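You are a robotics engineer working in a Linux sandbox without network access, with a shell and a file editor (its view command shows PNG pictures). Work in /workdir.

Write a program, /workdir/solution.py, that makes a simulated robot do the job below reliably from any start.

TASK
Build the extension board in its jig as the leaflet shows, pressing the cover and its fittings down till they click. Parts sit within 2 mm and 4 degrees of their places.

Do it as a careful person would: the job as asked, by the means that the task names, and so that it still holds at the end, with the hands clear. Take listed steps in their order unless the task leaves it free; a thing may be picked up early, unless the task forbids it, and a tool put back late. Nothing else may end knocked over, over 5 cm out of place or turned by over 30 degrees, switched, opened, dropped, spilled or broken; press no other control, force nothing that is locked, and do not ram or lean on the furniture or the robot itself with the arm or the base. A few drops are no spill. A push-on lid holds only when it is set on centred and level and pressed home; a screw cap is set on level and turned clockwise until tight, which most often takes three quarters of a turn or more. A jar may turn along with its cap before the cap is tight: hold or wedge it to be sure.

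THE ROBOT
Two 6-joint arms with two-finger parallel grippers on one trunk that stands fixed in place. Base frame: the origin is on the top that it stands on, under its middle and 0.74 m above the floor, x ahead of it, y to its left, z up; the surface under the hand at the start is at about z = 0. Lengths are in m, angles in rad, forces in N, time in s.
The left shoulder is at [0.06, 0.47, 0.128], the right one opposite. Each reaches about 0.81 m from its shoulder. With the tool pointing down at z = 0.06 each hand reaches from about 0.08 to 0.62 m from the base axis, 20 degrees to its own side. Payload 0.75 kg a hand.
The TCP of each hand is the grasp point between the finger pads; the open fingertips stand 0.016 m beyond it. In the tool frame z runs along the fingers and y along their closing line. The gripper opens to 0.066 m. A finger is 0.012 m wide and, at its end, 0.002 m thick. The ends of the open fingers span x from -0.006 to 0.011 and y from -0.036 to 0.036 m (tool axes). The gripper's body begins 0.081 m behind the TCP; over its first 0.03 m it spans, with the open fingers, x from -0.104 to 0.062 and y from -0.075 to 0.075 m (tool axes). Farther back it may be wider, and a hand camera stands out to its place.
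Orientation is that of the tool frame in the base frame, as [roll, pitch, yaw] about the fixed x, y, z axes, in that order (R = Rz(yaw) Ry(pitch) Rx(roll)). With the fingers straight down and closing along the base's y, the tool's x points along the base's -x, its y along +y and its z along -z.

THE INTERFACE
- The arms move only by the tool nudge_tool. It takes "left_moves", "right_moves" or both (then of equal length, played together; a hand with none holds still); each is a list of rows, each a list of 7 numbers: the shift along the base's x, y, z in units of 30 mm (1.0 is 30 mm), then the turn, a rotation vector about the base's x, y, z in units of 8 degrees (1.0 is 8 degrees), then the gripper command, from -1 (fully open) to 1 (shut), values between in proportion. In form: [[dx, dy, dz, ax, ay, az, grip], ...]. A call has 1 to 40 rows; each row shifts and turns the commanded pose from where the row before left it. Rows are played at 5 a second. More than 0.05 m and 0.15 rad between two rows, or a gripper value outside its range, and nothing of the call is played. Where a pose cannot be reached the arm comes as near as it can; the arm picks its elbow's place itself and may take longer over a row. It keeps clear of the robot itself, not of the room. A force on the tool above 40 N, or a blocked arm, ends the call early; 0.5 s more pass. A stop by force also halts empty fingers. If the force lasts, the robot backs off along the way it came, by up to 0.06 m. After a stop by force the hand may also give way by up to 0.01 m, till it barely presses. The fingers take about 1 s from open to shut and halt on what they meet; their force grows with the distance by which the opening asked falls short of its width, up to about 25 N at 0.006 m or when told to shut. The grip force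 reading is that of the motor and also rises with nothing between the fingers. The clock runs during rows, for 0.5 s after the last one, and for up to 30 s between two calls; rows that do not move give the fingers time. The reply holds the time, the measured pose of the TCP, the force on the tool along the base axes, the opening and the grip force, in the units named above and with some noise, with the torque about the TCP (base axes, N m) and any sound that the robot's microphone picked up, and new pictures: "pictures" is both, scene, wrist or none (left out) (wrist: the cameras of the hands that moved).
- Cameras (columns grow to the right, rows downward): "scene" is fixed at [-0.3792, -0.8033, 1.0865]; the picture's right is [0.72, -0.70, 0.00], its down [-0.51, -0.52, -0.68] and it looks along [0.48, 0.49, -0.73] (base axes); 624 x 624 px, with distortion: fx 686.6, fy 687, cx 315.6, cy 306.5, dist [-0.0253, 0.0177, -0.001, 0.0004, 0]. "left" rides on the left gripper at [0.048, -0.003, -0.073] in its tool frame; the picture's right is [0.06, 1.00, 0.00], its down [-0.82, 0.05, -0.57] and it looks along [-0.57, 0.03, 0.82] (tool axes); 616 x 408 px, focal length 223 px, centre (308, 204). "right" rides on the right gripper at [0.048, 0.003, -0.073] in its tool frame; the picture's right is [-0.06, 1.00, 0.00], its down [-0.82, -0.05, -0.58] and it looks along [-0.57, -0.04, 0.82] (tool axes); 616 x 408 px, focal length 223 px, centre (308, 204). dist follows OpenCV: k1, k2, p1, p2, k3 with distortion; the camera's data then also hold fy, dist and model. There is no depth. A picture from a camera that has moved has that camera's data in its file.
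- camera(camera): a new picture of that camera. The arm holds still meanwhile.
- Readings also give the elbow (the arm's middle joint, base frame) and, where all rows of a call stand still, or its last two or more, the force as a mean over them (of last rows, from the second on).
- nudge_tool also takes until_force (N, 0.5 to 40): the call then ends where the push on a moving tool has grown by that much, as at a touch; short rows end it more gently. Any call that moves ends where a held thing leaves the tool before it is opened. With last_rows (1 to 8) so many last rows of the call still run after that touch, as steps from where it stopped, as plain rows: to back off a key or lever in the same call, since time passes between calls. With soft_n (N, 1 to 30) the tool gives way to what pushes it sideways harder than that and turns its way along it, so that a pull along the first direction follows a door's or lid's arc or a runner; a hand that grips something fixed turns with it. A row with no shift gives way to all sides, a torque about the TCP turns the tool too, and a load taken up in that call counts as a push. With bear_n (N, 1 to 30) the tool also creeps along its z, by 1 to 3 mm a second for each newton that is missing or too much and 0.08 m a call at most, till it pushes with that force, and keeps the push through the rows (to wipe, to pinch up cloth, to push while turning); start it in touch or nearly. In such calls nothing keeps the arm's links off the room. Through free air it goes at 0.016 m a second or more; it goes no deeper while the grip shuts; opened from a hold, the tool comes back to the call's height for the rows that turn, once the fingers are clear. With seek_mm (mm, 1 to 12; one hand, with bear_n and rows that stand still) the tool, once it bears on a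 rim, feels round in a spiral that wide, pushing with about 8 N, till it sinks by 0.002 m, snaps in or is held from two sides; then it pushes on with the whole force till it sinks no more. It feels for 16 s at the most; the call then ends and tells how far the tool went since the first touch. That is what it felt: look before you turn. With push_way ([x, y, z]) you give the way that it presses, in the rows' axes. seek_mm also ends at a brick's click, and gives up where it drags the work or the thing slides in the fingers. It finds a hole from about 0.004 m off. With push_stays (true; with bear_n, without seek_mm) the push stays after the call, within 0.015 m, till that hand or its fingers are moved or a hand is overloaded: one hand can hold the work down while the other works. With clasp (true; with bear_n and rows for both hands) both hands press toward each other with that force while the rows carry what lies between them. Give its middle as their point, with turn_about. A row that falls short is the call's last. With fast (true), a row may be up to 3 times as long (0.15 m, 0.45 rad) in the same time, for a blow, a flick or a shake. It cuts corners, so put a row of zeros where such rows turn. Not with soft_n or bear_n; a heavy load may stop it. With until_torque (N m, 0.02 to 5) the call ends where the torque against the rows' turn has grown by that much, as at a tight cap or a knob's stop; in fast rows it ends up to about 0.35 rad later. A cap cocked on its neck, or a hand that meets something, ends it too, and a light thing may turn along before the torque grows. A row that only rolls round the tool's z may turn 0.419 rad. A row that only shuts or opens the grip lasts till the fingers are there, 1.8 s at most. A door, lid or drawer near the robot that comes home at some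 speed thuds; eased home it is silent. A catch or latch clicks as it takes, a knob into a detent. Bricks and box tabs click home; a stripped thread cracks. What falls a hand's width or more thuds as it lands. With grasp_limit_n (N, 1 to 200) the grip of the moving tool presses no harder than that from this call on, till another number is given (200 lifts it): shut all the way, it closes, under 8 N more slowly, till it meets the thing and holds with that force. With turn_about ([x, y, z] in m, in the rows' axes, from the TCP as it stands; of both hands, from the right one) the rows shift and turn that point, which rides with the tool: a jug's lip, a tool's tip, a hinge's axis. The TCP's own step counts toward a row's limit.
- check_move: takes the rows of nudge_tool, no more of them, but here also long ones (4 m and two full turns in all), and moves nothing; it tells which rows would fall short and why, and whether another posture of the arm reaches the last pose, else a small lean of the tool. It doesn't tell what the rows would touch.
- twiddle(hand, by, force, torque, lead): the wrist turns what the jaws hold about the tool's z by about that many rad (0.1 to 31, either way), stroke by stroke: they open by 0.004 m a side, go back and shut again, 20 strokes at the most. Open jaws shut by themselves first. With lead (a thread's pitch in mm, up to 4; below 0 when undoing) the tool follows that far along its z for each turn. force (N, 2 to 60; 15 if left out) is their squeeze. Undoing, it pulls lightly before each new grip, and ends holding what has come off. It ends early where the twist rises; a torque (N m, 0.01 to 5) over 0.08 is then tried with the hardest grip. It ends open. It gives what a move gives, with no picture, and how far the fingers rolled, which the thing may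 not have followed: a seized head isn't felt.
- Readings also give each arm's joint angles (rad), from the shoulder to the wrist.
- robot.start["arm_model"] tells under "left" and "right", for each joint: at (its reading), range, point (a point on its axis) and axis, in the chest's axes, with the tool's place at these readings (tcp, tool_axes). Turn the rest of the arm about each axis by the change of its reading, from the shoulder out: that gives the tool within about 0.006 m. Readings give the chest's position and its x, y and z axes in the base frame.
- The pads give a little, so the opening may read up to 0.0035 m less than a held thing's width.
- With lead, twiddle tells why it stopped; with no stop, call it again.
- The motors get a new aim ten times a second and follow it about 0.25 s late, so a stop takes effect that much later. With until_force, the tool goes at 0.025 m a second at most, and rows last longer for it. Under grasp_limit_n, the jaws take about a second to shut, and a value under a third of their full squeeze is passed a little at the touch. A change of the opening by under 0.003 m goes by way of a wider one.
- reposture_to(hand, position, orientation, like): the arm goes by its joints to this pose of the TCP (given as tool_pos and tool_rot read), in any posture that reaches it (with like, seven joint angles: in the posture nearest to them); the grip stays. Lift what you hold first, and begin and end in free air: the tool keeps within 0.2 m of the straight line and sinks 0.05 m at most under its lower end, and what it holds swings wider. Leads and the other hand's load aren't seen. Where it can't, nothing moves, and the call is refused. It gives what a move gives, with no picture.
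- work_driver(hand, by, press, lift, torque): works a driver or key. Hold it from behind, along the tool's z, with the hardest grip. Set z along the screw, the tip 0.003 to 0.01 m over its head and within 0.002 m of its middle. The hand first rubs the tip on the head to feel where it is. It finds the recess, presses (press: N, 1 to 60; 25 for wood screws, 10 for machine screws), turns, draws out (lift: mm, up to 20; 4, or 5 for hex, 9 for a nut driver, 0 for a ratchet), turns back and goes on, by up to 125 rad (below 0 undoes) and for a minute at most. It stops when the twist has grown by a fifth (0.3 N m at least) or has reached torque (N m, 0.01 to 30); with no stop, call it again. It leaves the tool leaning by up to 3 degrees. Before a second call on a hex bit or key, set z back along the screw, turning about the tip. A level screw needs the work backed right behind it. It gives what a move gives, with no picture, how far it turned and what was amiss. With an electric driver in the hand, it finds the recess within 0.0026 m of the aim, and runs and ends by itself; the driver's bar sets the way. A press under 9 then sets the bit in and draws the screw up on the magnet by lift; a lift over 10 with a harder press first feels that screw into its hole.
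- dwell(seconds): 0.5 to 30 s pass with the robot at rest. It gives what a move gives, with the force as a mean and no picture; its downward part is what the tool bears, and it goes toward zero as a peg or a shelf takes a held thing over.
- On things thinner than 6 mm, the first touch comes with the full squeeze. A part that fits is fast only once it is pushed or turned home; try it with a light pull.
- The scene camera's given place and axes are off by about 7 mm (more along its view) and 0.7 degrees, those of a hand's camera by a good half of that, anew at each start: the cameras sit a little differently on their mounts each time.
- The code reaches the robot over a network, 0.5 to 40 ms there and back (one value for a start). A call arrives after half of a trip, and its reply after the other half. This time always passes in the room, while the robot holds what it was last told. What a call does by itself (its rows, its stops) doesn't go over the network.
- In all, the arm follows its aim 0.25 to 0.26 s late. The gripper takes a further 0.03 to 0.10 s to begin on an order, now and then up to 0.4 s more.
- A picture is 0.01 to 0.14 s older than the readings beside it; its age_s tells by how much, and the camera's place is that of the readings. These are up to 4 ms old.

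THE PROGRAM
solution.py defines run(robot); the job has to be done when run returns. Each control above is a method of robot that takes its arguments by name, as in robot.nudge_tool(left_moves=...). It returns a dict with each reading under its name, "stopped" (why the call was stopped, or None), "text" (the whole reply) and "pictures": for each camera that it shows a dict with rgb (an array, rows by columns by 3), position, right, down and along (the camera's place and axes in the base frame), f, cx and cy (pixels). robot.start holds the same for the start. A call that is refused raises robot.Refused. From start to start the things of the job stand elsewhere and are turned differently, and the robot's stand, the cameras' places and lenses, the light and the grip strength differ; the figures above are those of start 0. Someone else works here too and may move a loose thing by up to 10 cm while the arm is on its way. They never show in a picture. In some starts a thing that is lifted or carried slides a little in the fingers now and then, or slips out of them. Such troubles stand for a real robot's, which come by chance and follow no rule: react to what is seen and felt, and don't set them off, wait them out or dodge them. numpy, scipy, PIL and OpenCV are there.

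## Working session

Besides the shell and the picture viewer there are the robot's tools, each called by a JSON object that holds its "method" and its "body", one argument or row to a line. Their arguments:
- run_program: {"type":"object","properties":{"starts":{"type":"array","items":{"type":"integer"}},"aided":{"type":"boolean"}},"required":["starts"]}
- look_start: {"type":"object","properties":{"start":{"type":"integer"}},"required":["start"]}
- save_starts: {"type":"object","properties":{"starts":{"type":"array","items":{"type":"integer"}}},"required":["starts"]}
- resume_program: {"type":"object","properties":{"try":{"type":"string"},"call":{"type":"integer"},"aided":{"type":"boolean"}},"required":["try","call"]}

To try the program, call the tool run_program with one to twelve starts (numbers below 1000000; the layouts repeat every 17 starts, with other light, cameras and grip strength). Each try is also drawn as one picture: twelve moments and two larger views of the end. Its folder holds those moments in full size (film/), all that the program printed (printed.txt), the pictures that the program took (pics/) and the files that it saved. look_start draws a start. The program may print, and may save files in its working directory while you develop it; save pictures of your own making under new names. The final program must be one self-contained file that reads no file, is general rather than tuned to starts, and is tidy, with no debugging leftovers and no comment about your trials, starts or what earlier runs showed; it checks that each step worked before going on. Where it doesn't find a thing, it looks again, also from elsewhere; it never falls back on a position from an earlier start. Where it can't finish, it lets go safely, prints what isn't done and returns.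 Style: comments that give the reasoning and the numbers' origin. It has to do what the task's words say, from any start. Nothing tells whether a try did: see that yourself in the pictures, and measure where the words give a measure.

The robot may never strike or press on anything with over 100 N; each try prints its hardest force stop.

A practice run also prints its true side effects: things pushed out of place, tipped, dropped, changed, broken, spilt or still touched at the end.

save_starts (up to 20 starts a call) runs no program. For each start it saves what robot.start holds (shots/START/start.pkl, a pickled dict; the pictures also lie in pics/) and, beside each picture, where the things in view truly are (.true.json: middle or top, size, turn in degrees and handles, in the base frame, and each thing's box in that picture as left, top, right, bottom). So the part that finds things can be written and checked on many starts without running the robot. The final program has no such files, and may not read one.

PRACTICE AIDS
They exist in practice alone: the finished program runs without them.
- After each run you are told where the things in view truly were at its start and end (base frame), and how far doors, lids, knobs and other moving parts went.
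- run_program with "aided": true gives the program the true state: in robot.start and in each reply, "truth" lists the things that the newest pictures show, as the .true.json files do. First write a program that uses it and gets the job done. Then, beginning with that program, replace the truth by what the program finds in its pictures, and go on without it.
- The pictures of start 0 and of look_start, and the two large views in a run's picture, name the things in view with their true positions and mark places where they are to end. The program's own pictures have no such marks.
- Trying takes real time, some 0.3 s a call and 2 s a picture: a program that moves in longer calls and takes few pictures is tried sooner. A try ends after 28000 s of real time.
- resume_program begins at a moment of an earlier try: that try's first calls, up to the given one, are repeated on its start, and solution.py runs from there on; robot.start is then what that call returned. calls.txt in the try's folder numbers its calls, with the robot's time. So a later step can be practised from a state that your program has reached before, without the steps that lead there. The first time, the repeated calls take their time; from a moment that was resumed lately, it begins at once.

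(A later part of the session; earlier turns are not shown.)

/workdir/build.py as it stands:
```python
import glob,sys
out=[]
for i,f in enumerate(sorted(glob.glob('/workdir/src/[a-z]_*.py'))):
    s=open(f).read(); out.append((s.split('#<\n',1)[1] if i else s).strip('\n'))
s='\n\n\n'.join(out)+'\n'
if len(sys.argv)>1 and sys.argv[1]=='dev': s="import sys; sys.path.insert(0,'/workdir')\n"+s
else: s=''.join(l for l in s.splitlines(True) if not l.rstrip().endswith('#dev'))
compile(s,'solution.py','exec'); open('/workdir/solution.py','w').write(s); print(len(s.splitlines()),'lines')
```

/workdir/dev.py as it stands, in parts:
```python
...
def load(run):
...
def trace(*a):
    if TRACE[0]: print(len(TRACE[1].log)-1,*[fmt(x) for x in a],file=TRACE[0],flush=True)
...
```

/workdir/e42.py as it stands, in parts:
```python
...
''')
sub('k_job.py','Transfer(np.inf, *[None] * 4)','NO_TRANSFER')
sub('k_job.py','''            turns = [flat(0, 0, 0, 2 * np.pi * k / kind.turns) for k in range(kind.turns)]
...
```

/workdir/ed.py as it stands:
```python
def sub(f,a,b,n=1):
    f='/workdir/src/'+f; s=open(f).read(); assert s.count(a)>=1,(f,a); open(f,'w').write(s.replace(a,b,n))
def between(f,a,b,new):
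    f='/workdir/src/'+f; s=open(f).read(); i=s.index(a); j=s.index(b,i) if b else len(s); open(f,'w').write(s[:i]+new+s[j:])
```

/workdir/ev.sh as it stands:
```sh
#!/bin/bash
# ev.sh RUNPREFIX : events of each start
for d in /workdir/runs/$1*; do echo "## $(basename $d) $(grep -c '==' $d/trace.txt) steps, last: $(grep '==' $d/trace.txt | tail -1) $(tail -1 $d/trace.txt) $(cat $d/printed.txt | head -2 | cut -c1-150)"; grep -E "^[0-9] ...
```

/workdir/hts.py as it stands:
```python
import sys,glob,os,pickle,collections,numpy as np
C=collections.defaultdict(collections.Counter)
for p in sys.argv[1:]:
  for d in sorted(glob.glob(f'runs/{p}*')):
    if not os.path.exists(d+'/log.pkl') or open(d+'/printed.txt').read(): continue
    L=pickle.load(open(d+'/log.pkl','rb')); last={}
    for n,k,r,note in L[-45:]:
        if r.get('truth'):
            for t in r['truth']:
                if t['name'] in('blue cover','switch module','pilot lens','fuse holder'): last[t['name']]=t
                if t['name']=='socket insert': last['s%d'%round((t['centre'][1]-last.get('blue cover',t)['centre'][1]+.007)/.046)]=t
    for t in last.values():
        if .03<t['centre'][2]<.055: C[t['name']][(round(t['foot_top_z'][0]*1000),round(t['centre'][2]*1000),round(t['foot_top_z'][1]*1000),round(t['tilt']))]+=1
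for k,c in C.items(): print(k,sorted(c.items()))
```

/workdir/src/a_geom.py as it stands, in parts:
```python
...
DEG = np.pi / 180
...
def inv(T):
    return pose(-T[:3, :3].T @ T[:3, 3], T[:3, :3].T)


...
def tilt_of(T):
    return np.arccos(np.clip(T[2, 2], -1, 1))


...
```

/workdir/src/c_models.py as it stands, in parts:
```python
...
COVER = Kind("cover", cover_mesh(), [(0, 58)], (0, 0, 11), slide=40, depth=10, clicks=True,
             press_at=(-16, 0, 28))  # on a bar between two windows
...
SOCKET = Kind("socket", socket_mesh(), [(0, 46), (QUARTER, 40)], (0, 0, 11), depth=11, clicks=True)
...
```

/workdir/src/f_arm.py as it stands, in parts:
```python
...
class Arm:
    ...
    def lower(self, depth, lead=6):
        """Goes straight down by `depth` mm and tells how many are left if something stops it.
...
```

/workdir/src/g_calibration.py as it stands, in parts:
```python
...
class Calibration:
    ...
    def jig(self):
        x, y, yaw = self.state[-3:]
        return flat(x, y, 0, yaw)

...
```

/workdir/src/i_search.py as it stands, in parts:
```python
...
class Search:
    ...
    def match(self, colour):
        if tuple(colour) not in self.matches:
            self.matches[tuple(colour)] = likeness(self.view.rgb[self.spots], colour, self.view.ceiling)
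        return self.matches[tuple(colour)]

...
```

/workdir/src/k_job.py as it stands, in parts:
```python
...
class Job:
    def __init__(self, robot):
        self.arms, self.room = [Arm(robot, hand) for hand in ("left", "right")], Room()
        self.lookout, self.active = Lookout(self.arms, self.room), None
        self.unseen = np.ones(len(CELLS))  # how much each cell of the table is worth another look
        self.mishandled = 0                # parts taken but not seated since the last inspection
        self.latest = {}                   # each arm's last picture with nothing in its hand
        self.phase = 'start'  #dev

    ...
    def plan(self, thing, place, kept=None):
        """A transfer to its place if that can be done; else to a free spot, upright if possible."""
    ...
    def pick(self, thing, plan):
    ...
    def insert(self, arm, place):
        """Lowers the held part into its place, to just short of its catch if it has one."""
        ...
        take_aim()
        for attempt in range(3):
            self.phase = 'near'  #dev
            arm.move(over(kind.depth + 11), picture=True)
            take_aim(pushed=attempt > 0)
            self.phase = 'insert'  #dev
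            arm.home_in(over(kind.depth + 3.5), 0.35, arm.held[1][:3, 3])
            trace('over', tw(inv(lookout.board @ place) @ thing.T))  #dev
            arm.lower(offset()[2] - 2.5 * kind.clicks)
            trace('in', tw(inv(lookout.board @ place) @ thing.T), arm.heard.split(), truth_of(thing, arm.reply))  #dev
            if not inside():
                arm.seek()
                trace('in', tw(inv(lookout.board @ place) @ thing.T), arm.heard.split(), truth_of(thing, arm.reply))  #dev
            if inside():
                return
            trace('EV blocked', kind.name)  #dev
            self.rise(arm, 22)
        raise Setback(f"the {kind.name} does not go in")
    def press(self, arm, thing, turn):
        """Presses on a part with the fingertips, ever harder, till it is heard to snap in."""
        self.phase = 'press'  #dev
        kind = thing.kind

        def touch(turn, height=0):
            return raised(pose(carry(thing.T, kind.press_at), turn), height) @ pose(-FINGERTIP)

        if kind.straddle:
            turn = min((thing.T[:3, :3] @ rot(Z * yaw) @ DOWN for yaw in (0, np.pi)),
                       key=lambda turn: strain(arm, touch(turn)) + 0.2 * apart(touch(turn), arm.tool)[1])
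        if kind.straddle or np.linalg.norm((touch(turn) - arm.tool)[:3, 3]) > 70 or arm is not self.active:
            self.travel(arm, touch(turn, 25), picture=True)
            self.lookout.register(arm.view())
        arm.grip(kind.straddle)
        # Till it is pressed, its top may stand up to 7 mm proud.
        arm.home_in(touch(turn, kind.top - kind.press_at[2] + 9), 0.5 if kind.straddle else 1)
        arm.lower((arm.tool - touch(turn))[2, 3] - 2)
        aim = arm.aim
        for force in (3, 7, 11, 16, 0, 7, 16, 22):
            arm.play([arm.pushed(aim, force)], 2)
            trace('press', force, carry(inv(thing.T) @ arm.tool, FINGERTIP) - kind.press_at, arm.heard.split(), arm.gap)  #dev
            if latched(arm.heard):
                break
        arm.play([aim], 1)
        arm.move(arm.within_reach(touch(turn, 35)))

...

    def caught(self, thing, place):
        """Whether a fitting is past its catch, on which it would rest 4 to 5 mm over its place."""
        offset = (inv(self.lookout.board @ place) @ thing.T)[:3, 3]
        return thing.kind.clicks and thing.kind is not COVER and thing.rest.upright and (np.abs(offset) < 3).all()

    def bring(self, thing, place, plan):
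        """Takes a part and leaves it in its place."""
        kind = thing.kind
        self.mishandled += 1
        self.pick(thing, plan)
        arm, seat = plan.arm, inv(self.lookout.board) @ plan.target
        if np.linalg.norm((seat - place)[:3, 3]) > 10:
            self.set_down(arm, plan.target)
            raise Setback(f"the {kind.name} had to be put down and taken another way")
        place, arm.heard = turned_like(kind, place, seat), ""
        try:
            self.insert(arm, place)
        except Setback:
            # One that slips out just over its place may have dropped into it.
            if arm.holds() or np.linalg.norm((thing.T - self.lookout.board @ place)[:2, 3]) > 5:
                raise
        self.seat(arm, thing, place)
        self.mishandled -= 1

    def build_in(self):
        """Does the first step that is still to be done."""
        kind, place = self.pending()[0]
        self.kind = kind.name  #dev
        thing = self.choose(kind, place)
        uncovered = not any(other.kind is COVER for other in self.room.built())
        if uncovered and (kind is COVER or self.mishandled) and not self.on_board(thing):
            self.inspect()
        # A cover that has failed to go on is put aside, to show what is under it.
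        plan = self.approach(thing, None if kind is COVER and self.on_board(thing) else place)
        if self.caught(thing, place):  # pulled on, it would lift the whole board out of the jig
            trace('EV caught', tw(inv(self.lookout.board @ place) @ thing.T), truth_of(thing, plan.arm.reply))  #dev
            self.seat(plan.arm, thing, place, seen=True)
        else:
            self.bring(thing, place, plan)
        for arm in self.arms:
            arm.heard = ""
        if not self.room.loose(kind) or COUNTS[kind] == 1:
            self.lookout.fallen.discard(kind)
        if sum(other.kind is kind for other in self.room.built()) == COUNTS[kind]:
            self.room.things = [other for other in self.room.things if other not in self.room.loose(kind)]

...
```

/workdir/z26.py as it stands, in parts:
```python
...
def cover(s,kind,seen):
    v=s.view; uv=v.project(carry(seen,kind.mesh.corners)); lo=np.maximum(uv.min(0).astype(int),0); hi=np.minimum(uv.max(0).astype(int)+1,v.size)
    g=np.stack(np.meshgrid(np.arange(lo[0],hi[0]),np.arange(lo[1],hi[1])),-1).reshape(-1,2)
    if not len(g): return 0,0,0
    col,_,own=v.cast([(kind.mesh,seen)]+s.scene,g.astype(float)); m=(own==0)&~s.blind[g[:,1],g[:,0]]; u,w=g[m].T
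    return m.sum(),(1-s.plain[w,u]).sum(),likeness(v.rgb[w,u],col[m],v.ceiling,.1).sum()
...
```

{"method": "run_program", "body": {
  "starts": [141,132,133],
  "aided": true
}}

```text
start 141: the program ran to its end; ended at 1094 s after 434 calls; force stops 0; side effects: none; picture: runs/055_start141/film.png
truly, at the start (base frame, m): white lower shell middle [0.331, 0.301, 0.011], turned -93.0 degrees; red contact strip middle [0.134, -0.303, 0.012], turned 90.0 degrees; green contact strip middle [0.363, -0.375, 0.017], turned -90.0 degrees; black contact strip middle [0.421, -0.517, 0.012], turned 180.0 degrees; terminal block middle [0.519, 0.222, 0.01], turned -2.0 degrees; blue cover middle [0.429, -0.076, 0.014], turned 86.0 degrees; socket insert middle [0.545, -0.38, 0.01], turned 5.0 degrees; socket insert middle [0.434, -0.278, 0.01], turned -86.0 degrees; socket insert middle [0.451, -0.382, 0.01], turned 62.0 degrees; socket insert middle [0.506, -0.564, 0.01], turned -86.0 degrees; switch module middle [0.199, 0.234, 0.011], turned -130.0 degrees; fuse holder middle [0.207, 0.136, 0.011], turned -52.0 degrees; pilot lens middle [0.524, 0.336, 0.01], turned -61.0 degrees; leaflet middle [0.601, -0.04, 0.133], turned -87.0 degrees; strip stand middle [0.33, -0.375, 0.006], turned -90.0 degrees; small parts stand middle [0.405, 0.295, 0.007], turned -90.0 degrees
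truly, at the end (base frame, m): white lower shell middle [0.3, -0.073, 0.021], turned -90.0 degrees; blue cover middle [0.3, -0.075, 0.036], turned -90.0 degrees; socket insert middle [0.301, -0.036, 0.049], turned -91.0 degrees; socket insert middle [0.3, -0.174, 0.049], turned -91.0 degrees; socket insert middle [0.3, -0.128, 0.049], turned -90.0 degrees; socket insert middle [0.3, -0.082, 0.049], turned -90.0 degrees; switch module middle [0.301, 0.004, 0.05], turned -90.0 degrees; fuse holder middle [0.287, 0.035, 0.052], turned 165.0 degrees; pilot lens middle [0.314, 0.034, 0.051], turned 125.0 degrees; strip stand middle [0.329, -0.375, 0.006], turned -90.0 degrees; small parts stand middle [0.405, 0.295, 0.007], turned -90.0 degrees

start 132: the program ran to its end; ended at 1092 s after 449 calls; force stops 0; side effects: none; picture: runs/055_start132/film.png
truly, at the start (base frame, m): white lower shell middle [0.305, 0.361, 0.011], turned -85.0 degrees; red contact strip middle [0.347, -0.258, 0.017], turned -91.0 degrees; green contact strip middle [0.38, -0.259, 0.017], turned -91.0 degrees; black contact strip middle [0.511, -0.314, 0.012], turned -83.0 degrees; terminal block middle [0.114, 0.283, 0.01], turned 24.0 degrees; blue cover middle [0.413, 0.042, 0.014], turned 99.0 degrees; socket insert middle [0.106, -0.294, 0.01], turned 104.0 degrees; socket insert middle [0.144, -0.121, 0.01], turned 175.0 degrees; socket insert middle [0.36, -0.458, 0.01], turned -172.0 degrees; socket insert middle [0.186, -0.206, 0.01], turned 150.0 degrees; switch module middle [0.161, 0.323, 0.011], turned 155.0 degrees; fuse holder middle [0.379, 0.47, 0.011], turned -70.0 degrees; pilot lens middle [0.593, 0.331, 0.01], turned 34.0 degrees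; strip stand middle [0.347, -0.258, 0.006], turned -91.0 degrees; leaflet middle [0.58, 0.026, 0.133], turned -91.0 degrees; small parts stand middle [0.405, 0.395, 0.007], turned -90.0 degrees
truly, at the end (base frame, m): white lower shell middle [0.3, 0.027, 0.021], turned -90.0 degrees; blue cover middle [0.3, 0.025, 0.036], turned -90.0 degrees; socket insert middle [0.3, 0.064, 0.049], turned -90.0 degrees; socket insert middle [0.299, -0.074, 0.049], turned -90.0 degrees; socket insert middle [0.3, -0.028, 0.049], turned -90.0 degrees; socket insert middle [0.3, 0.018, 0.049], turned -91.0 degrees; switch module middle [0.301, 0.104, 0.05], turned -90.0 degrees; fuse holder middle [0.287, 0.134, 0.052], turned -43.0 degrees; pilot lens middle [0.314, 0.134, 0.051], turned -91.0 degrees; small parts stand middle [0.405, 0.395, 0.007], turned -90.0 degrees; strip stand middle [0.344, -0.259, 0.006], turned -91.0 degrees

start 133: the program ran to its end; ended at 1195 s after 477 calls; force stops 0; side effects: none; picture: runs/055_start133/film.png
truly, at the start (base frame, m): white lower shell middle [0.231, 0.391, 0.011], turned -77.0 degrees; red contact strip middle [0.423, -0.228, 0.012], turned -91.0 degrees; green contact strip middle [0.519, -0.47, 0.012], turned -102.0 degrees; black contact strip middle [0.166, -0.315, 0.012], turned 73.0 degrees; terminal block middle [0.434, 0.305, 0.01], turned 178.0 degrees; blue cover middle [0.404, 0.024, 0.014], turned -87.0 degrees; socket insert middle [0.226, 0.023, 0.01], turned -173.0 degrees; socket insert middle [0.135, -0.075, 0.01], turned 120.0 degrees; socket insert middle [0.355, -0.484, 0.01], turned -17.0 degrees; socket insert middle [0.607, -0.269, 0.01], turned -31.0 degrees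; switch module middle [0.181, 0.131, 0.011], turned -66.0 degrees; fuse holder middle [0.353, 0.482, 0.011], turned -171.0 degrees; pilot lens middle [0.161, 0.216, 0.01], turned -111.0 degrees; strip stand middle [0.33, -0.275, 0.006], turned -90.0 degrees; leaflet middle [0.586, 0.117, 0.133], turned -88.0 degrees; small parts stand middle [0.405, 0.395, 0.007], turned -90.0 degrees
truly, at the end (base frame, m): white lower shell middle [0.3, 0.027, 0.021], turned -90.0 degrees; blue cover middle [0.3, 0.026, 0.036], turned -90.0 degrees; socket insert middle [0.3, -0.027, 0.049], turned -90.0 degrees; socket insert middle [0.3, -0.073, 0.049], turned -90.0 degrees; socket insert middle [0.3, 0.019, 0.049], turned -90.0 degrees; socket insert middle [0.3, 0.065, 0.049], turned -90.0 degrees; switch module middle [0.3, 0.105, 0.05], turned -90.0 degrees; fuse holder middle [0.286, 0.135, 0.052], turned 168.0 degrees; pilot lens middle [0.314, 0.134, 0.051], turned -13.0 degrees; small parts stand middle [0.405, 0.395, 0.007], turned -90.0 degrees; strip stand middle [0.33, -0.275, 0.006], turned -90.0 degrees
```

```bash
cd /workdir && bash ev.sh 055 30 "adrift\|EV seek\|EV slid\|EV eased\|overlap\|on purpose" | cut -c1-130; echo deep > reject.txt
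```

```text
## 055_start132 20 steps, last: 448 == end 1087.50 449 end 99.67 
158 EV setback cover carry the left arm was stopped in row 8 (left hand): the held thing left the tool; the commanded pose is now 
220 EV setback socket verify the socket does not lie in its place
226 EV caught [-0.8 -0.6 2.4 -0.3 0.1 0.1] [5.2 3.5 -0.7 0.0 0.0 0.4]
348 EV setback switch verify the switch does not lie in its place
353 EV caught [0.1 0.2 3.0 -0.4 1.0 -0.0] [5.1 3.5 -0.1 0.1 1.0 0.9]
386 EV setback pilot lens verify the pilot lens does not lie in its place
429 EV setback fuse holder verify the fuse holder does not lie in its place
434 EV caught [-0.4 0.4 0.8 1.6 0.7 60.0] [4.7 3.5 0.5 -0.0 0.0 1.5]
## 055_start133 21 steps, last: 476 == end 1189.90 477 end 104.38 
7 lost socket -0.07 1.00 [265.4 281.8 0.0]
224 EV setback socket verify the socket does not lie in its place
230 EV caught [-0.2 0.1 1.7 -0.3 -0.6 0.1] [4.2 -2.3 -0.1 0.3 0.0 0.6]
311 EV setback switch verify the switch does not lie in its place
325 EV setback switch aside the left arm was stopped in row 9 (left hand): the held thing left the tool; the commanded pose is now
347 EV setback switch open the switch had to be put down and taken another way
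373 EV blocked switch
413 EV setback pilot lens verify the pilot lens does not lie in its place
459 EV setback fuse holder verify the fuse holder does not lie in its place
464 EV caught [0.4 -0.3 0.2 0.2 0.5 -119.8] [2.8 -1.9 0.8 -0.0 0.0 0.4]
## 055_start141 21 steps, last: 433 == end 1088.70 434 end 95.74 
194 EV setback socket verify the socket does not lie in its place
199 EV caught [-0.3 -0.2 1.5 -0.1 0.1 -0.3] [-2.9 -2.8 -0.1 -0.1 0.0 0.3]
211 lost socket -0.58 1.00 [515.4 -559.5 0.0]
211 EV setback socket hover the socket is not where it was
319 EV setback switch verify the switch does not lie in its place
325 EV caught [0.4 0.4 2.4 -0.1 -2.4 -0.1] [-2.3 -3.0 -0.2 -0.1 1.0 2.6]
363 EV setback pilot lens verify the pilot lens does not lie in its place
376 EV setback pilot lens descend the fingers do not get down beside the pilot lens
381 EV caught [0.3 -0.0 3.0 -0.6 -2.7 -150.0] [-2.9 -2.9 -1.6 0.0 0.0 2.1]
417 EV setback fuse holder verify the fuse holder does not lie in its place
422 EV caught [0.0 -0.1 1.4 -0.5 0.7 -89.8] [-1.7 -1.6 0.3 -0.0 0.0 0.7]
```

{"method": "run_program", "body": {
  "starts": [141,134,135],
  "aided": true
}}

```text
start 141: the program ran to its end; ended at 1107 s after 419 calls; force stops 0; side effects: none; picture: runs/056_start141/film.png
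truly, at the start (base frame, m): white lower shell middle [0.331, 0.301, 0.011], turned -93.0 degrees; red contact strip middle [0.134, -0.303, 0.012], turned 90.0 degrees; green contact strip middle [0.363, -0.375, 0.017], turned -90.0 degrees; black contact strip middle [0.421, -0.517, 0.012], turned 180.0 degrees; terminal block middle [0.519, 0.222, 0.01], turned -2.0 degrees; blue cover middle [0.429, -0.076, 0.014], turned 86.0 degrees; socket insert middle [0.545, -0.38, 0.01], turned 5.0 degrees; socket insert middle [0.434, -0.278, 0.01], turned -86.0 degrees; socket insert middle [0.451, -0.382, 0.01], turned 62.0 degrees; socket insert middle [0.506, -0.564, 0.01], turned -86.0 degrees; switch module middle [0.199, 0.234, 0.011], turned -130.0 degrees; fuse holder middle [0.207, 0.136, 0.011], turned -52.0 degrees; pilot lens middle [0.524, 0.336, 0.01], turned -61.0 degrees; leaflet middle [0.601, -0.04, 0.133], turned -87.0 degrees; strip stand middle [0.33, -0.375, 0.006], turned -90.0 degrees; small parts stand middle [0.405, 0.295, 0.007], turned -90.0 degrees
truly, at the end (base frame, m): white lower shell middle [0.3, -0.073, 0.021], turned -90.0 degrees; blue cover middle [0.3, -0.074, 0.036], turned -90.0 degrees; socket insert middle [0.3, -0.035, 0.049], turned -90.0 degrees; socket insert middle [0.3, -0.173, 0.049], turned -90.0 degrees; socket insert middle [0.3, -0.127, 0.049], turned -90.0 degrees; socket insert middle [0.3, -0.081, 0.049], turned -89.0 degrees; switch module middle [0.301, 0.005, 0.05], turned -90.0 degrees; fuse holder middle [0.287, 0.035, 0.052], turned 159.0 degrees; pilot lens middle [0.314, 0.035, 0.051], turned 123.0 degrees; strip stand middle [0.329, -0.375, 0.006], turned -90.0 degrees; small parts stand middle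 [0.405, 0.295, 0.007], turned -90.0 degrees

start 134: the program ran to its end; ended at 1142 s after 435 calls; force stops 0; side effects: none; picture: runs/056_start134/film.png
truly, at the start (base frame, m): white lower shell middle [0.154, 0.092, 0.011], turned 79.0 degrees; red contact strip middle [0.28, -0.325, 0.017], turned -90.0 degrees; green contact strip middle [0.137, -0.314, 0.012], turned -136.0 degrees; black contact strip middle [0.412, -0.52, 0.012], turned -156.0 degrees; terminal block middle [0.409, 0.161, 0.01], turned 70.0 degrees; blue cover middle [0.378, -0.008, 0.014], turned -80.0 degrees; socket insert middle [0.379, -0.259, 0.01], turned -89.0 degrees; socket insert middle [0.455, -0.338, 0.01], turned -148.0 degrees; socket insert middle [0.282, -0.474, 0.01], turned 109.0 degrees; socket insert middle [0.547, -0.379, 0.01], turned -2.0 degrees; switch module middle [0.323, 0.488, 0.011], turned -160.0 degrees; fuse holder middle [0.349, 0.153, 0.011], turned -163.0 degrees; pilot lens middle [0.075, 0.316, 0.01], turned -32.0 degrees; strip stand middle [0.28, -0.325, 0.006], turned -90.0 degrees; leaflet middle [0.557, -0.03, 0.133], turned -87.0 degrees; small parts stand middle [0.355, 0.345, 0.007], turned -90.0 degrees
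truly, at the end (base frame, m): white lower shell middle [0.25, -0.023, 0.021], turned -90.0 degrees; blue cover middle [0.25, -0.025, 0.036], turned -90.0 degrees; socket insert middle [0.25, -0.124, 0.049], turned -90.0 degrees; socket insert middle [0.25, -0.078, 0.049], turned -90.0 degrees; socket insert middle [0.25, -0.032, 0.049], turned -90.0 degrees; socket insert middle [0.25, 0.014, 0.049], turned -90.0 degrees; switch module middle [0.25, 0.054, 0.05], turned -90.0 degrees; fuse holder middle [0.236, 0.084, 0.052], turned 160.0 degrees; pilot lens middle [0.263, 0.084, 0.051], turned -63.0 degrees; small parts stand middle [0.355, 0.345, 0.007], turned -90.0 degrees; strip stand middle [0.279, -0.325, 0.006], turned -90.0 degrees

start 135: the program ran to its end; ended at 1543 s after 600 calls; force stops 0; side effects: none; picture: runs/056_start135/film.png
truly, at the start (base frame, m): white lower shell middle [0.338, 0.358, 0.011], turned -91.0 degrees; red contact strip middle [0.339, -0.282, 0.017], turned -72.0 degrees; green contact strip middle [0.37, -0.271, 0.017], turned -72.0 degrees; black contact strip middle [0.308, -0.292, 0.017], turned -72.0 degrees; terminal block middle [0.592, 0.355, 0.01], turned 106.0 degrees; blue cover middle [0.446, 0.001, 0.014], turned -92.0 degrees; socket insert middle [0.145, -0.107, 0.01], turned -130.0 degrees; socket insert middle [0.553, -0.195, 0.01], turned -11.0 degrees; socket insert middle [0.606, -0.401, 0.01], turned 34.0 degrees; socket insert middle [0.284, -0.452, 0.01], turned 39.0 degrees; switch module middle [0.456, 0.347, 0.011], turned 27.0 degrees; fuse holder middle [0.384, 0.192, 0.011], turned 7.0 degrees; pilot lens middle [0.148, 0.242, 0.01], turned 136.0 degrees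; strip stand middle [0.339, -0.282, 0.006], turned -72.0 degrees; leaflet middle [0.605, 0.097, 0.133], turned -89.0 degrees; small parts stand middle [0.405, 0.395, 0.007], turned -90.0 degrees
truly, at the end (base frame, m): white lower shell middle [0.3, 0.027, 0.021], turned -90.0 degrees; blue cover middle [0.3, 0.025, 0.036], turned -90.0 degrees; socket insert middle [0.3, -0.074, 0.049], turned -90.0 degrees; socket insert middle [0.3, 0.064, 0.049], turned -90.0 degrees; socket insert middle [0.3, 0.018, 0.049], turned -90.0 degrees; socket insert middle [0.3, -0.028, 0.049], turned -90.0 degrees; switch module middle [0.3, 0.104, 0.05], turned -90.0 degrees; fuse holder middle [0.286, 0.134, 0.052], turned -17.0 degrees; pilot lens middle [0.313, 0.134, 0.051], turned -117.0 degrees; small parts stand middle [0.405, 0.395, 0.007], turned -90.0 degrees; strip stand middle [0.334, -0.283, 0.006], turned -71.0 degrees
```

```bash
cd /workdir && rm reject.txt; export OMP_NUM_THREADS=1; bash ev.sh 056 30 "adrift\|EV seek\|EV slid\|EV eased\|overlap\|on purpose" | cut -c1-130; cat > lifts.py <<'E'
"""largest lift and tilt of the cover once it has been seated"""
import sys,glob,os,pickle
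for p in sys.argv[1:]:
  for d in sorted(glob.glob(f'runs/{p}*')):
    L=pickle.load(open(d+'/log.pkl','rb')); m=(0,0,0)
    for i,(n,k,r,note) in enumerate(L):
        if note and note[0] in('socket','switch','pilot lens','fuse holder'):
            for t in r.get('truth') or []:
                if t['name']=='blue cover': m=max(m,(t['centre'][2],t['tilt'],i))
    print(os.path.basename(d),m)
E
python lifts.py 055 056; python hts.py 055 056; grep -h "caught\| in \[" runs/055_start133/trace.txt | sed -n 7,20p | cut -c1-120
```

```text
## 056_start134 20 steps, last: 434 == end 1137.00 435 end 105.64 
12 lost red strip 0.13 1.00 [281.6 -324.0 5.0]
165 lost socket -0.46 1.00 [547.4 -377.0 0.0]
165 EV setback socket hover the socket is not where it was
194 EV setback socket verify the socket does not lie in its place
200 EV caught [0.3 0.3 1.4 0.1 0.2 0.1] [-1.9 -1.4 -0.2 -0.3 0.0 0.1]
318 EV setback switch verify the switch does not lie in its place
323 EV caught [-0.2 0.3 2.8 -0.1 2.2 -0.2] [-1.9 -1.0 0.1 0.1 0.0 2.2]
363 EV setback pilot lens verify the pilot lens does not lie in its place
418 EV setback fuse holder verify the fuse holder does not lie in its place
423 EV caught [0.0 0.1 0.9 0.7 -0.1 -29.7] [-1.6 -1.2 -0.1 0.0 0.0 0.7]
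## 056_start135 28 steps, last: 599 == end 1538.10 600 end 137.44 
201 EV setback socket verify the socket does not lie in its place
207 EV caught [0.3 0.3 1.7 -0.1 -0.3 0.1] [-3.1 -0.1 -0.6 -0.6 0.0 0.4]
256 lost socket -0.58 1.00 [290.9 -452.9 0.0]
256 EV setback socket hover the socket is not where it was
337 EV setback switch verify the switch does not lie in its place
351 EV setback switch aside the left arm was stopped in row 12 (left hand): the held thing left the tool; the commanded pose is no
372 EV setback switch open the switch had to be put down and taken another way
388 EV setback switch insert something is in the way of the left hand
410 EV setback switch insert something is in the way of the left hand
421 lost switch 0.18 1.00 [209.3 58.5 0.0]
421 EV setback switch side the switch is not where it was
424 lost switch 0.20 1.00 [208.6 58.1 0.0]
424 EV setback switch side the switch is not where it was
442 EV setback switch insert something is in the way of the left hand
464 EV setback switch insert something is in the way of the left hand
492 EV blocked switch
538 EV setback pilot lens verify the pilot lens does not lie in its place
580 EV setback fuse holder verify the fuse holder does not lie in its place
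585 EV caught [0.2 0.5 -0.1 -0.4 0.5 -60.0] [-3.6 0.5 1.1 0.0 0.0 0.7]
## 056_start141 19 steps, last: 418 == end 1100.70 419 end 90.10 
199 EV setback socket verify the socket does not lie in its place
204 EV caught [-0.3 -0.1 1.5 -0.1 0.2 0.0] [-2.6 -3.0 0.0 -0.4 0.0 0.4]
312 EV setback switch verify the switch does not lie in its place
318 EV caught [0.3 0.5 2.6 0.4 -2.1 -0.0] [-2.0 -2.3 -0.5 -0.6 1.0 2.2]
356 EV setback pilot lens verify the pilot lens does not lie in its place
400 EV setback fuse holder verify the fuse holder does not lie in its place
405 EV caught [0.1 -0.2 1.0 0.4 0.3 -120.0] [-1.5 -3.0 0.3 0.0 0.0 0.3]
055_start132 (0.038, 3, 286)
055_start133 (0.055, 9, 323)
055_start141 (0.036, 0, 433)
056_start134 (0.037, 3, 280)
056_start135 (0.055, 9, 349)
056_start141 (0.038, 4, 230)
blue cover [((22, 36, 50, 0), 6)]
socket insert [((39, 49, 58, 0), 24)]
switch module [((39, 50, 62, 0), 6)]
fuse holder [((41, 52, 62, 0), 6)]
pilot lens [((41, 51, 62, 0), 6)]
166 in [1.0 0.2 2.2 0.3 -0.2 0.0] () [3.5 -0.9 0.8 0.3 0.0 0.3]
202 in [0.5 -0.0 4.6 0.2 0.2 -0.1] (snap) [3.3 -1.2 -3.8 0.4 0.0 0.4]
222 in [-0.4 -0.3 2.5 0.1 0.1 -0.1] () [3.2 -1.3 -0.3 0.4 0.0 0.3]
230 EV caught [-0.2 0.1 1.7 -0.3 -0.6 0.1] [4.2 -2.3 -0.1 0.3 0.0 0.6]
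258 in [0.0 -0.5 2.3 0.0 0.0 -0.1] () [3.8 -0.7 -0.1 0.4 0.0 0.1]
280 in [-0.2 -0.1 2.0 0.0 0.2 -0.1] () [4.4 -0.9 0.1 0.5 0.0 0.2]
309 in [0.5 0.3 3.6 0.2 -0.3 -0.2] () [3.0 -1.6 0.0 0.6 1.0 0.4]
371 in [-0.3 0.5 12.2 0.0 -0.1 0.1] () [3.3 -2.7 0.6 0.3 0.0 0.3]
373 in [-0.7 -0.3 7.7 -0.4 0.1 -0.3] () [3.1 -3.0 1.0 0.7 1.0 0.5]
380 in [-0.5 0.8 7.0 0.3 -0.3 -0.1] () [3.1 -2.8 0.7 0.5 0.0 0.5]
382 in [-0.7 0.9 2.2 -0.7 1.2 0.0] () [2.8 -2.7 0.6 0.5 1.0 1.3]
411 in [0.3 -0.4 2.7 0.3 -0.1 0.0] () [3.3 -1.9 -0.3 0.0 1.0 0.5]
435 in [-0.9 -1.2 2.9 -0.0 0.3 -0.2] () [2.6 -1.9 -2.0 -0.0 0.0 0.3]
457 in [-0.2 -0.3 3.2 0.2 0.1 -0.2] () [2.7 -2.5 0.5 -0.0 1.0 0.4]
```

```bash
cd /workdir && export OMP_NUM_THREADS=1; python - <<'E'
import pickle
for d,a in(('055_start132',286),('056_start134',280),('056_start141',230)):
    L=pickle.load(open(f'runs/{d}/log.pkl','rb')); print(d)
    for i in range(a-4,a+5):
        n,k,r,note=L[i]; h='left' if 'left_moves' in k else 'right'
        print(' ',i,note[0],note[1],r.get('heard'),'seek' if k.get('seek_mm') else '',r[h+'_tool_pos'],r[h+'_finger_gap'],r[h+'_contact_force'],[(t['centre'][2],t['tilt']) for t in r.get('truth') or () if t['name']=='blue cover'],bool(r.get('pictures')))
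E
python lifts.py 050 051 041 | tr '\n' ' '; sed -n '/^372 ==/,/^389 /p' runs/056_start135/trace.txt | grep -v reject | cut -c1-130 | tail -16
```

```text
055_start132
  282 socket insert None  [0.2944, -0.0224, 0.0701] 0.0448 [1.5, 2.8, 1.1] [(0.036, 0)] False
  283 socket insert None  [0.2946, -0.0217, 0.0692] 0.0448 [1.7, 1.7, 1.8] [(0.036, 0)] False
  284 socket insert None  [0.2945, -0.0217, 0.069] 0.0448 [0.7, 1.6, 2.4] [(0.036, 0)] False
  285 socket insert None  [0.2945, -0.0216, 0.0687] 0.0448 [1.3, 0.6, 2.9] [(0.036, 0)] False
  286 socket open None  [0.2963, -0.0218, 0.0682] 0.0616 [3.8, 2.1, 4.2] [(0.038, 3)] False
  287 socket verify None  [0.2954, -0.0208, 0.0938] 0.0618 [1.0, 0.6, -4.3] [(0.036, 0)] True
  288 socket press None  [0.2957, -0.0196, 0.0972] 0.0 [1.9, 3.2, -2.5] [(0.036, 0)] False
  289 socket press None  [0.2953, -0.0234, 0.0872] 0.0 [1.0, -0.3, 2.3] [(0.036, 0)] False
  290 socket press None  [0.2948, -0.0217, 0.0856] 0.0 [0.5, 0.9, 3.1] [(0.036, 0)] False
056_start134
  276 socket near None  [0.2516, -0.1201, 0.0855] 0.0448 [-0.2, 1.4, 2.3] [(0.036, 0)] True
  277 socket insert None  [0.2521, -0.1206, 0.0774] 0.0448 [1.8, 0.0, 3.1] [(0.036, 0)] False
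  278 socket insert None  [0.2514, -0.1206, 0.0711] 0.0448 [0.8, 1.2, 2.8] [(0.036, 0)] False
  279 socket insert None  [0.2518, -0.1201, 0.0675] 0.0448 [0.5, -0.3, 3.1] [(0.036, 0)] False
  280 socket open None  [0.2495, -0.1199, 0.0673] 0.0616 [-1.8, -1.8, 4.6] [(0.037, 3)] False
  281 socket verify None  [0.2487, -0.1199, 0.0885] 0.0617 [1.8, -0.2, -3.0] [(0.036, 0)] True
  282 socket press None  [0.2494, -0.1189, 0.0896] 0.0 [2.3, 2.5, -3.0] [(0.036, 0)] False
  283 socket press None  [0.2541, -0.1213, 0.083] 0.0 [0.5, -0.8, 1.6] [(0.036, 0)] False
  284 socket press None  [0.2523, -0.1203, 0.0843] 0.0 [0.9, 0.1, 3.4] [(0.036, 0)] False
056_start141
  226 socket insert None  [0.3027, -0.0828, 0.0806] 0.0447 [0.2, 0.2, 1.8] [(0.036, 0)] False
  227 socket insert None  [0.3026, -0.0826, 0.073] 0.0447 [-0.7, -0.9, 2.2] [(0.036, 0)] False
  228 socket insert None  [0.3027, -0.0822, 0.069] 0.0447 [0.3, 1.1, 2.4] [(0.036, 0)] False
  229 socket insert None  [0.3028, -0.0821, 0.0673] 0.0447 [0.5, 0.7, 1.9] [(0.036, 0)] False
  230 socket open None  [0.2987, -0.0814, 0.0677] 0.0614 [-3.9, -5.9, 5.0] [(0.038, 4)] False
  231 socket verify None  [0.299, -0.08, 0.09] 0.0619 [1.4, 0.4, -4.5] [(0.036, 0)] True
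  232 socket press None  [0.2988, -0.08, 0.0912] 0.0 [1.5, 1.2, -2.9] [(0.036, 0)] False
  233 socket press None  [0.3028, -0.0829, 0.0831] 0.0 [1.3, 0.9, 2.3] [(0.036, 0)] False
  234 socket press None  [0.3025, -0.0828, 0.0778] 0.0 [-1.1, -1.9, 2.4] [(0.036, 0)] False
050_start112 (0.037, 1, 227) 050_start115 (0.038, 5, 242) 050_start122 (0.036, 0, 381) 050_start125 (0.037, 2, 244) 050_start127 (0.038, 3, 310) 050_start129 (0.038, 3, 294) 050_start130 (0.038, 5, 222) 050_start206 (0.036, 0, 370) 051_start116 (0.039, 5, 282) 051_start124 (0.038, 5, 249) 051_start126 (0.036, 0, 377) 051_start127 (0.038, 3, 312) 051_start128 (0.036, 0, 382) 051_start160 (0.036, 1, 322) 041_start122 (0.036, 1, 327) 041_start123 (0.039, 5, 265) 041_start124 (0.036, 0, 336) 041_start125 (0.038, 4, 268) 041_start127 (0.039, 6, 282) 041_start128 (0.036, 0, 352) 041_start129 (0.038, 3, 304) 041_start130 (0.039, 5, 208) 041_start131 (0.037, 3, 184) 041_start160 (0.038, 3, 238) 379 home [0.5 -0.5 -0.7] 0.10
382 grasp 26.90 [-0.3 1.6 -0.0 -0.0 -0.0 -0.2] [-4.1 1.1 0.1 0.3 0.0 0.0]
383 hand 0.52 0.55 148 [-0.0 0.2 0.0 0.0 -0.5 -0.0] [0.0 0.2 -0.1 0.0 -1.5 -0.1] 26.90
383 truth [-3.6 -0.3 0.3 0.3 0.0 0.6]
384 hand 0.51 0.51 147 [0.0 0.2 -0.1 0.1 -0.0 -0.2] [0.1 0.2 -0.2 0.1 0.1 -0.2] 26.90
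384 truth [-3.2 1.4 0.2 -0.5 0.0 0.6]
384 reg 0.26 1062 [-0.6 0.4 -0.6 0.1 0.0 -0.1]
385 hand 0.50 0.50 146 [0.1 0.2 -0.1 0.0 0.1 -0.1] [0.1 0.2 -0.2 0.1 0.2 -0.1] 26.90
385 truth [-3.9 1.5 0.7 0.1 0.0 0.3]
385 reg 0.24 1049 [-0.7 0.1 -0.5 0.1 0.2 -0.0]
386 home [0.4 1.2 -2.8] 0.26
387 home [0.5 0.7 -2.7] 0.21
388 home [0.5 0.9 -2.7] 0.16
388 EV setback switch insert something is in the way of the left hand
388 == switch 1021.50
389 EV adrift [-4.3 -5.2 -8.6 3.4 4.4 -5.9]
```

```bash
cd /workdir && export OMP_NUM_THREADS=1; cat > rock.py <<'E'
"""at each release of a fitting: believed height, true height, opening, tilt of the board after opening"""
import sys,glob,os,re,pickle,collections,numpy as np
R=collections.defaultdict(list)
for p in sys.argv[1:]:
  for d in sorted(glob.glob(f'runs/{p}*')):
    L=pickle.load(open(d+'/log.pkl','rb')); ins={}
    for l in open(d+'/trace.txt'):
        if re.match(r'\d+ in \[',l): ins[int(l.split()[0])]=[float(x) for x in re.findall(r'\[([^\]]*)\]',l)[0].split()]
    for i,(n,k,r,note) in enumerate(L):
        if note and note[1]=='open' and i-1 in ins and note[0] in('socket','switch','pilot lens','fuse holder'):
            c=[t['tilt'] for t in r.get('truth') or () if t['name']=='blue cover']; h='left' if 'left_moves' in k else 'right'; q=L[i-1][2]
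            if c: R[note[0]].append((ins[i-1][2],c[0],q[h+'_finger_gap']*1e3,r[h+'_finger_gap']*1e3,1e3*(r[h+'_tool_pos'][2]-q[h+'_tool_pos'][2]),r[h+'_contact_force'][2]))
for k,v in R.items():
    v=np.array(v); print(k,len(v),'rocked',(v[:,1]>1).sum(),'openings',collections.Counter(v[:,3].round().astype(int).tolist()).most_common(4))
    if k=='socket':
        for lo,hi in((-5,1.8),(1.8,2.2),(2.2,2.6),(2.6,3),(3,3.5),(3.5,9)):
            m=(v[:,0]>=lo)&(v[:,0]<hi)
            if m.any(): print('  z',lo,hi,m.sum(),'rocked',(v[m,1]>1).sum(),'drop %.1f'%v[m,4].mean(),'rocked drop',v[m&(v[:,1]>1),4].round(1)[:8])
E
python rock.py 036 038 041 050 051 053 055 056; sed -n '/def opening/,/^    def [a-np-z]/p' src/h_room.py; sed -n '/def play/,/def follow/p' src/f_arm.py | head -50
```

```text
socket 193 rocked 44 openings [(62, 160), (61, 16), (56, 14), (55, 2)]
  z -5 1.8 10 rocked 1 drop -0.2 rocked drop [-0.1]
  z 1.8 2.2 28 rocked 3 drop -0.1 rocked drop [-0.1 -0.2  0.4]
  z 2.2 2.6 48 rocked 13 drop -0.1 rocked drop [0.  0.  0.1 0.1 0.7 0.2 0.4 0.4]
  z 2.6 3 62 rocked 17 drop -0.2 rocked drop [0.1 0.4 0.9 0.3 0.4 0.  0.6 0.8]
  z 3 3.5 21 rocked 4 drop 0.2 rocked drop [0.6 0.9 0.3 0.4]
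  z 3.5 9 24 rocked 6 drop 0.2 rocked drop [0.9 0.7 0.3 0.3 0.1 0.8]
switch 49 rocked 0 openings [(44, 33), (43, 14), (26, 2)]
pilot lens 51 rocked 0 openings [(28, 36), (27, 15)]
fuse holder 46 rocked 0 openings [(30, 26), (29, 15), (26, 3), (25, 2)]
    def opening(self, tool, width):
        """(cost, opening) of the fingers round a part: they like 8 mm a side and make do with 3.5."""
        openings = [(penalty, min(width + extra, WIDEST)) for extra, penalty in ((16, 0), (12, 0.1), (7, 0.7))]
        return min((penalty + self.crowding(carry(tool, hand_points(opening))), opening)
                   for penalty, opening in openings)


def raised(T, height):
    return pose(Z * height) @ T


def joint_path(arm, corners):
    """Joint angles through these postures, in rows of at most 25 mm and 0.11 rad."""
    path = []
    for a, b in zip(corners, corners[1:]):
        poses = [arm.tool_at(a + share * (b - a)) for share in np.linspace(0, 1, 5)]
        steps = np.array([to_twist(inv(p) @ q) for p, q in zip(poses, poses[1:])])
        count = int(4 * max(np.linalg.norm(steps[:, :3], axis=1).max() / 25,
                            np.linalg.norm(steps[:, 3:], axis=1).max() / 0.11) + 0.99)
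        path += [a + (b - a) * k / count for k in range(1, count + 1)]
    return path or corners[-1:]


def plan_way(arm, goal, obstacles, points):
    """The shortest of many ways to a pose that keeps `points` of the tool 15 mm off everything."""
    random = np.random.default_rng(0)

    def clearance(path):
    def play(self, aims, rest=0, picture=False):
        """Plays one row for each aim and `rest` still ones."""
        rows, before = [], forward(self.shoulder, self.aim)
        for aim in list(aims) + [aims[-1] if len(aims) else self.aim] * rest:
            self.aim, after = aim, forward(self.shoulder, aim)
            shift, turn = (after - before)[:3, 3], rotvec(after[:3, :3] @ before[:3, :3].T)
            count = 1 + int(max(np.linalg.norm(shift) / 48, np.linalg.norm(turn) / 0.145))  # a row's limits
            rows += [np.r_[shift / 30 / count, turn / (8 * DEG) / count].tolist()] * count
            before = after
        for first in range(0, len(rows), 40):
            why = self.nudge(rows[first:first + 40], picture and first + 40 >= len(rows))
            if why:
                # The robot now aims at where it was stopped, and the arm settles round that.
                self.nudge([[0] * 6] * 4)
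                self.aim, self.ways, self.adrift = self.q - sag(self.q), np.zeros(6), True
                raise Setback(f"the {self.hand} arm was {why}")
            if self.held and not self.holds():
                self.adrift = True
                raise Setback(f"the {self.hand} hand has lost its load")

    def learn(self, wanted, share):
        """Friction explains a miss of 0.02 rad at most; more than that is a touch."""
        self.aim = self.aim - share * np.clip(wrap(wanted - self.q), -0.02, 0.02)

    def follow(self, path, picture=False):
```

```bash
cd /workdir && export OMP_NUM_THREADS=1; cat > rock2.py <<'E'
import sys,glob,os,re,pickle,collections,numpy as np
v=[]
for p in sys.argv[1:]:
  for d in sorted(glob.glob(f'runs/{p}*')):
    L=pickle.load(open(d+'/log.pkl','rb')); ins={}
    for l in open(d+'/trace.txt'):
        if re.match(r'\d+ in \[',l): ins[int(l.split()[0])]=[float(x) for x in re.findall(r'\[([^\]]*)\]',l)[0].split()]
    for i,(n,k,r,note) in enumerate(L):
        if note and note[1]=='open' and i-1 in ins and note[0]=='socket':
            c=[t['tilt'] for t in r.get('truth') or () if t['name']=='blue cover']; h='left' if 'left_moves' in k else 'right'; q=L[i-1][2]
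            H=L[i-1][3][3][h=='right'][2]
            if not c or H is None: continue
            I=np.linalg.inv(H); tip=I@[4,0,15.5,1]
            v.append((ins[i-1][2]+tip[2]-11,c[0],np.degrees(np.arccos(-I[2,2])),tip[2],ins[i-1][1],1e3*(r[h+'_tool_pos'][0]-q[h+'_tool_pos'][0]),q[h+'_finger_gap']*1e3,q[h+'_contact_force'][2],r[h+'_contact_force'][2]))
v=np.array(v); m=v[:,1]>1
for j,name in((0,'tip over cover'),(2,'lean'),(3,'tip z in part'),(4,'y off'),(5,'hand x shift'),(6,'gap'),(7,'Fz before'),(8,'Fz after')):
    print('%-15s'%name,'rocked',np.percentile(v[m,j],[0,10,50,90,100]).round(1),'not',np.percentile(v[~m,j],[0,10,50,90,100]).round(1))
E
python rock2.py 036 038 041 050 051 053 055 056; sed -n '/^def socket_mesh/,/done/p' src/c_models.py
```

```text
tip over cover  rocked [0.3 0.7 1.1 1.8 2.3] not [0.3 0.8 1.6 3.8 7.8]
lean            rocked [0.1 0.2 0.3 0.5 6.1] not [ 0.   0.1  0.4  8.  30. ]
tip z in part   rocked [ 7.8  8.6  9.4 10.1 10.8] not [ 7.3  9.1 10.  11.5 16. ]
y off           rocked [-0.7 -0.5 -0.3  0.3  0.6] not [-1.3 -0.6 -0.3  0.2  0.4]
hand x shift    rocked [-4.1 -2.9  3.5  5.6  6.4] not [-6.1 -1.8 -0.1  3.3  8.4]
gap             rocked [44.7 44.8 44.8 45.1 45.1] not [38.7 39.  44.8 45.  45.1]
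Fz before       rocked [ 1.9  2.9  5.2 10.2 13.1] not [-1.1  1.4  3.3  9.1 15.3]
Fz after        rocked [3.  3.9 6.2 8.3 9. ] not [-1.7 -0.4  0.9  4.6  9.7]
def socket_mesh():
    m = Mesh(gloss=0.8)
    holes = [m.mark(circle(r, 18.9, x, y, 12), 0.7 * DARK)
             for r, x, y in ((3.9, 0, 11.2), (2.9, -9.5, -11), (2.9, 9.5, -11))]
    m.box(34, 38, 0, 11.5, 0.6 * WHITE)
    m.solid([oblong(39.8, 45.8, z, radius=2.5) for z in (11.5, 18.9)], WHITE, holes)
    return m.done()
```

```bash
cd /workdir && cat > /tmp/e.py <<'E'
import sys; sys.path.insert(0,'/workdir')
from ed import *
sub('k_job.py','''            arm.lower(offset()[2] - 2.5 * kind.clicks)
''','''            # A socket's catch lies so low that fingers opening there would drag on the cover.
            arm.lower(offset()[2] - (4.3 if kind is SOCKET else 2.5 * kind.clicks))
''',1)
between('k_job.py','    def caught(self, thing, place):','    def bring(self','''    def caught(self, thing, place):
        """Whether a fitting stands in its hole and is better pressed than taken out again.

        Even before it clicks, its catch can hold well enough to lift the whole board out of the jig.
        So it is pulled only if it still stands well up, and is cocked or has been pressed in vain.
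        """
        kind, offset = thing.kind, inv(self.lookout.board @ place) @ thing.T
        height = 3 if self.pressed or tilt_of(offset) > 4 * DEG else kind.proud
        return kind.clicks and kind is not COVER and thing.rest.upright and (np.abs(offset[:3, 3]) < [3, 3, height]).all()

''')
sub('k_job.py','''        self.latest = {} ''','''        self.pressed = False               # whether the present part has been pressed since it was last taken
        self.latest = {} ''',1)
sub('k_job.py','''        self.phase = 'press'  #dev
        kind = thing.kind
''','''        self.phase = 'press'  #dev
        kind, self.pressed = thing.kind, True
''',1)
sub('k_job.py','''        self.pick(thing, plan)
        arm, seat = plan.arm, inv(self.lookout.board) @ plan.target
''','''        self.pick(thing, plan)
        arm, seat, self.pressed = plan.arm, inv(self.lookout.board) @ plan.target, False
''',1)
sub('k_job.py','''        if self.caught(thing, place):  # pulled on, it would lift the whole board out of the jig
''','''        if self.caught(thing, place):
''',1)
E
python /tmp/e.py; python build.py dev; ls reject.txt flip.txt inject.txt 2>&1 | cut -c1-60; cp -r src old/src13
```

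```text
2397 lines
ls: cannot access 'reject.txt': No such file or directory
ls: cannot access 'flip.txt': No such file or directory
ls: cannot access 'inject.txt': No such file or directory
```

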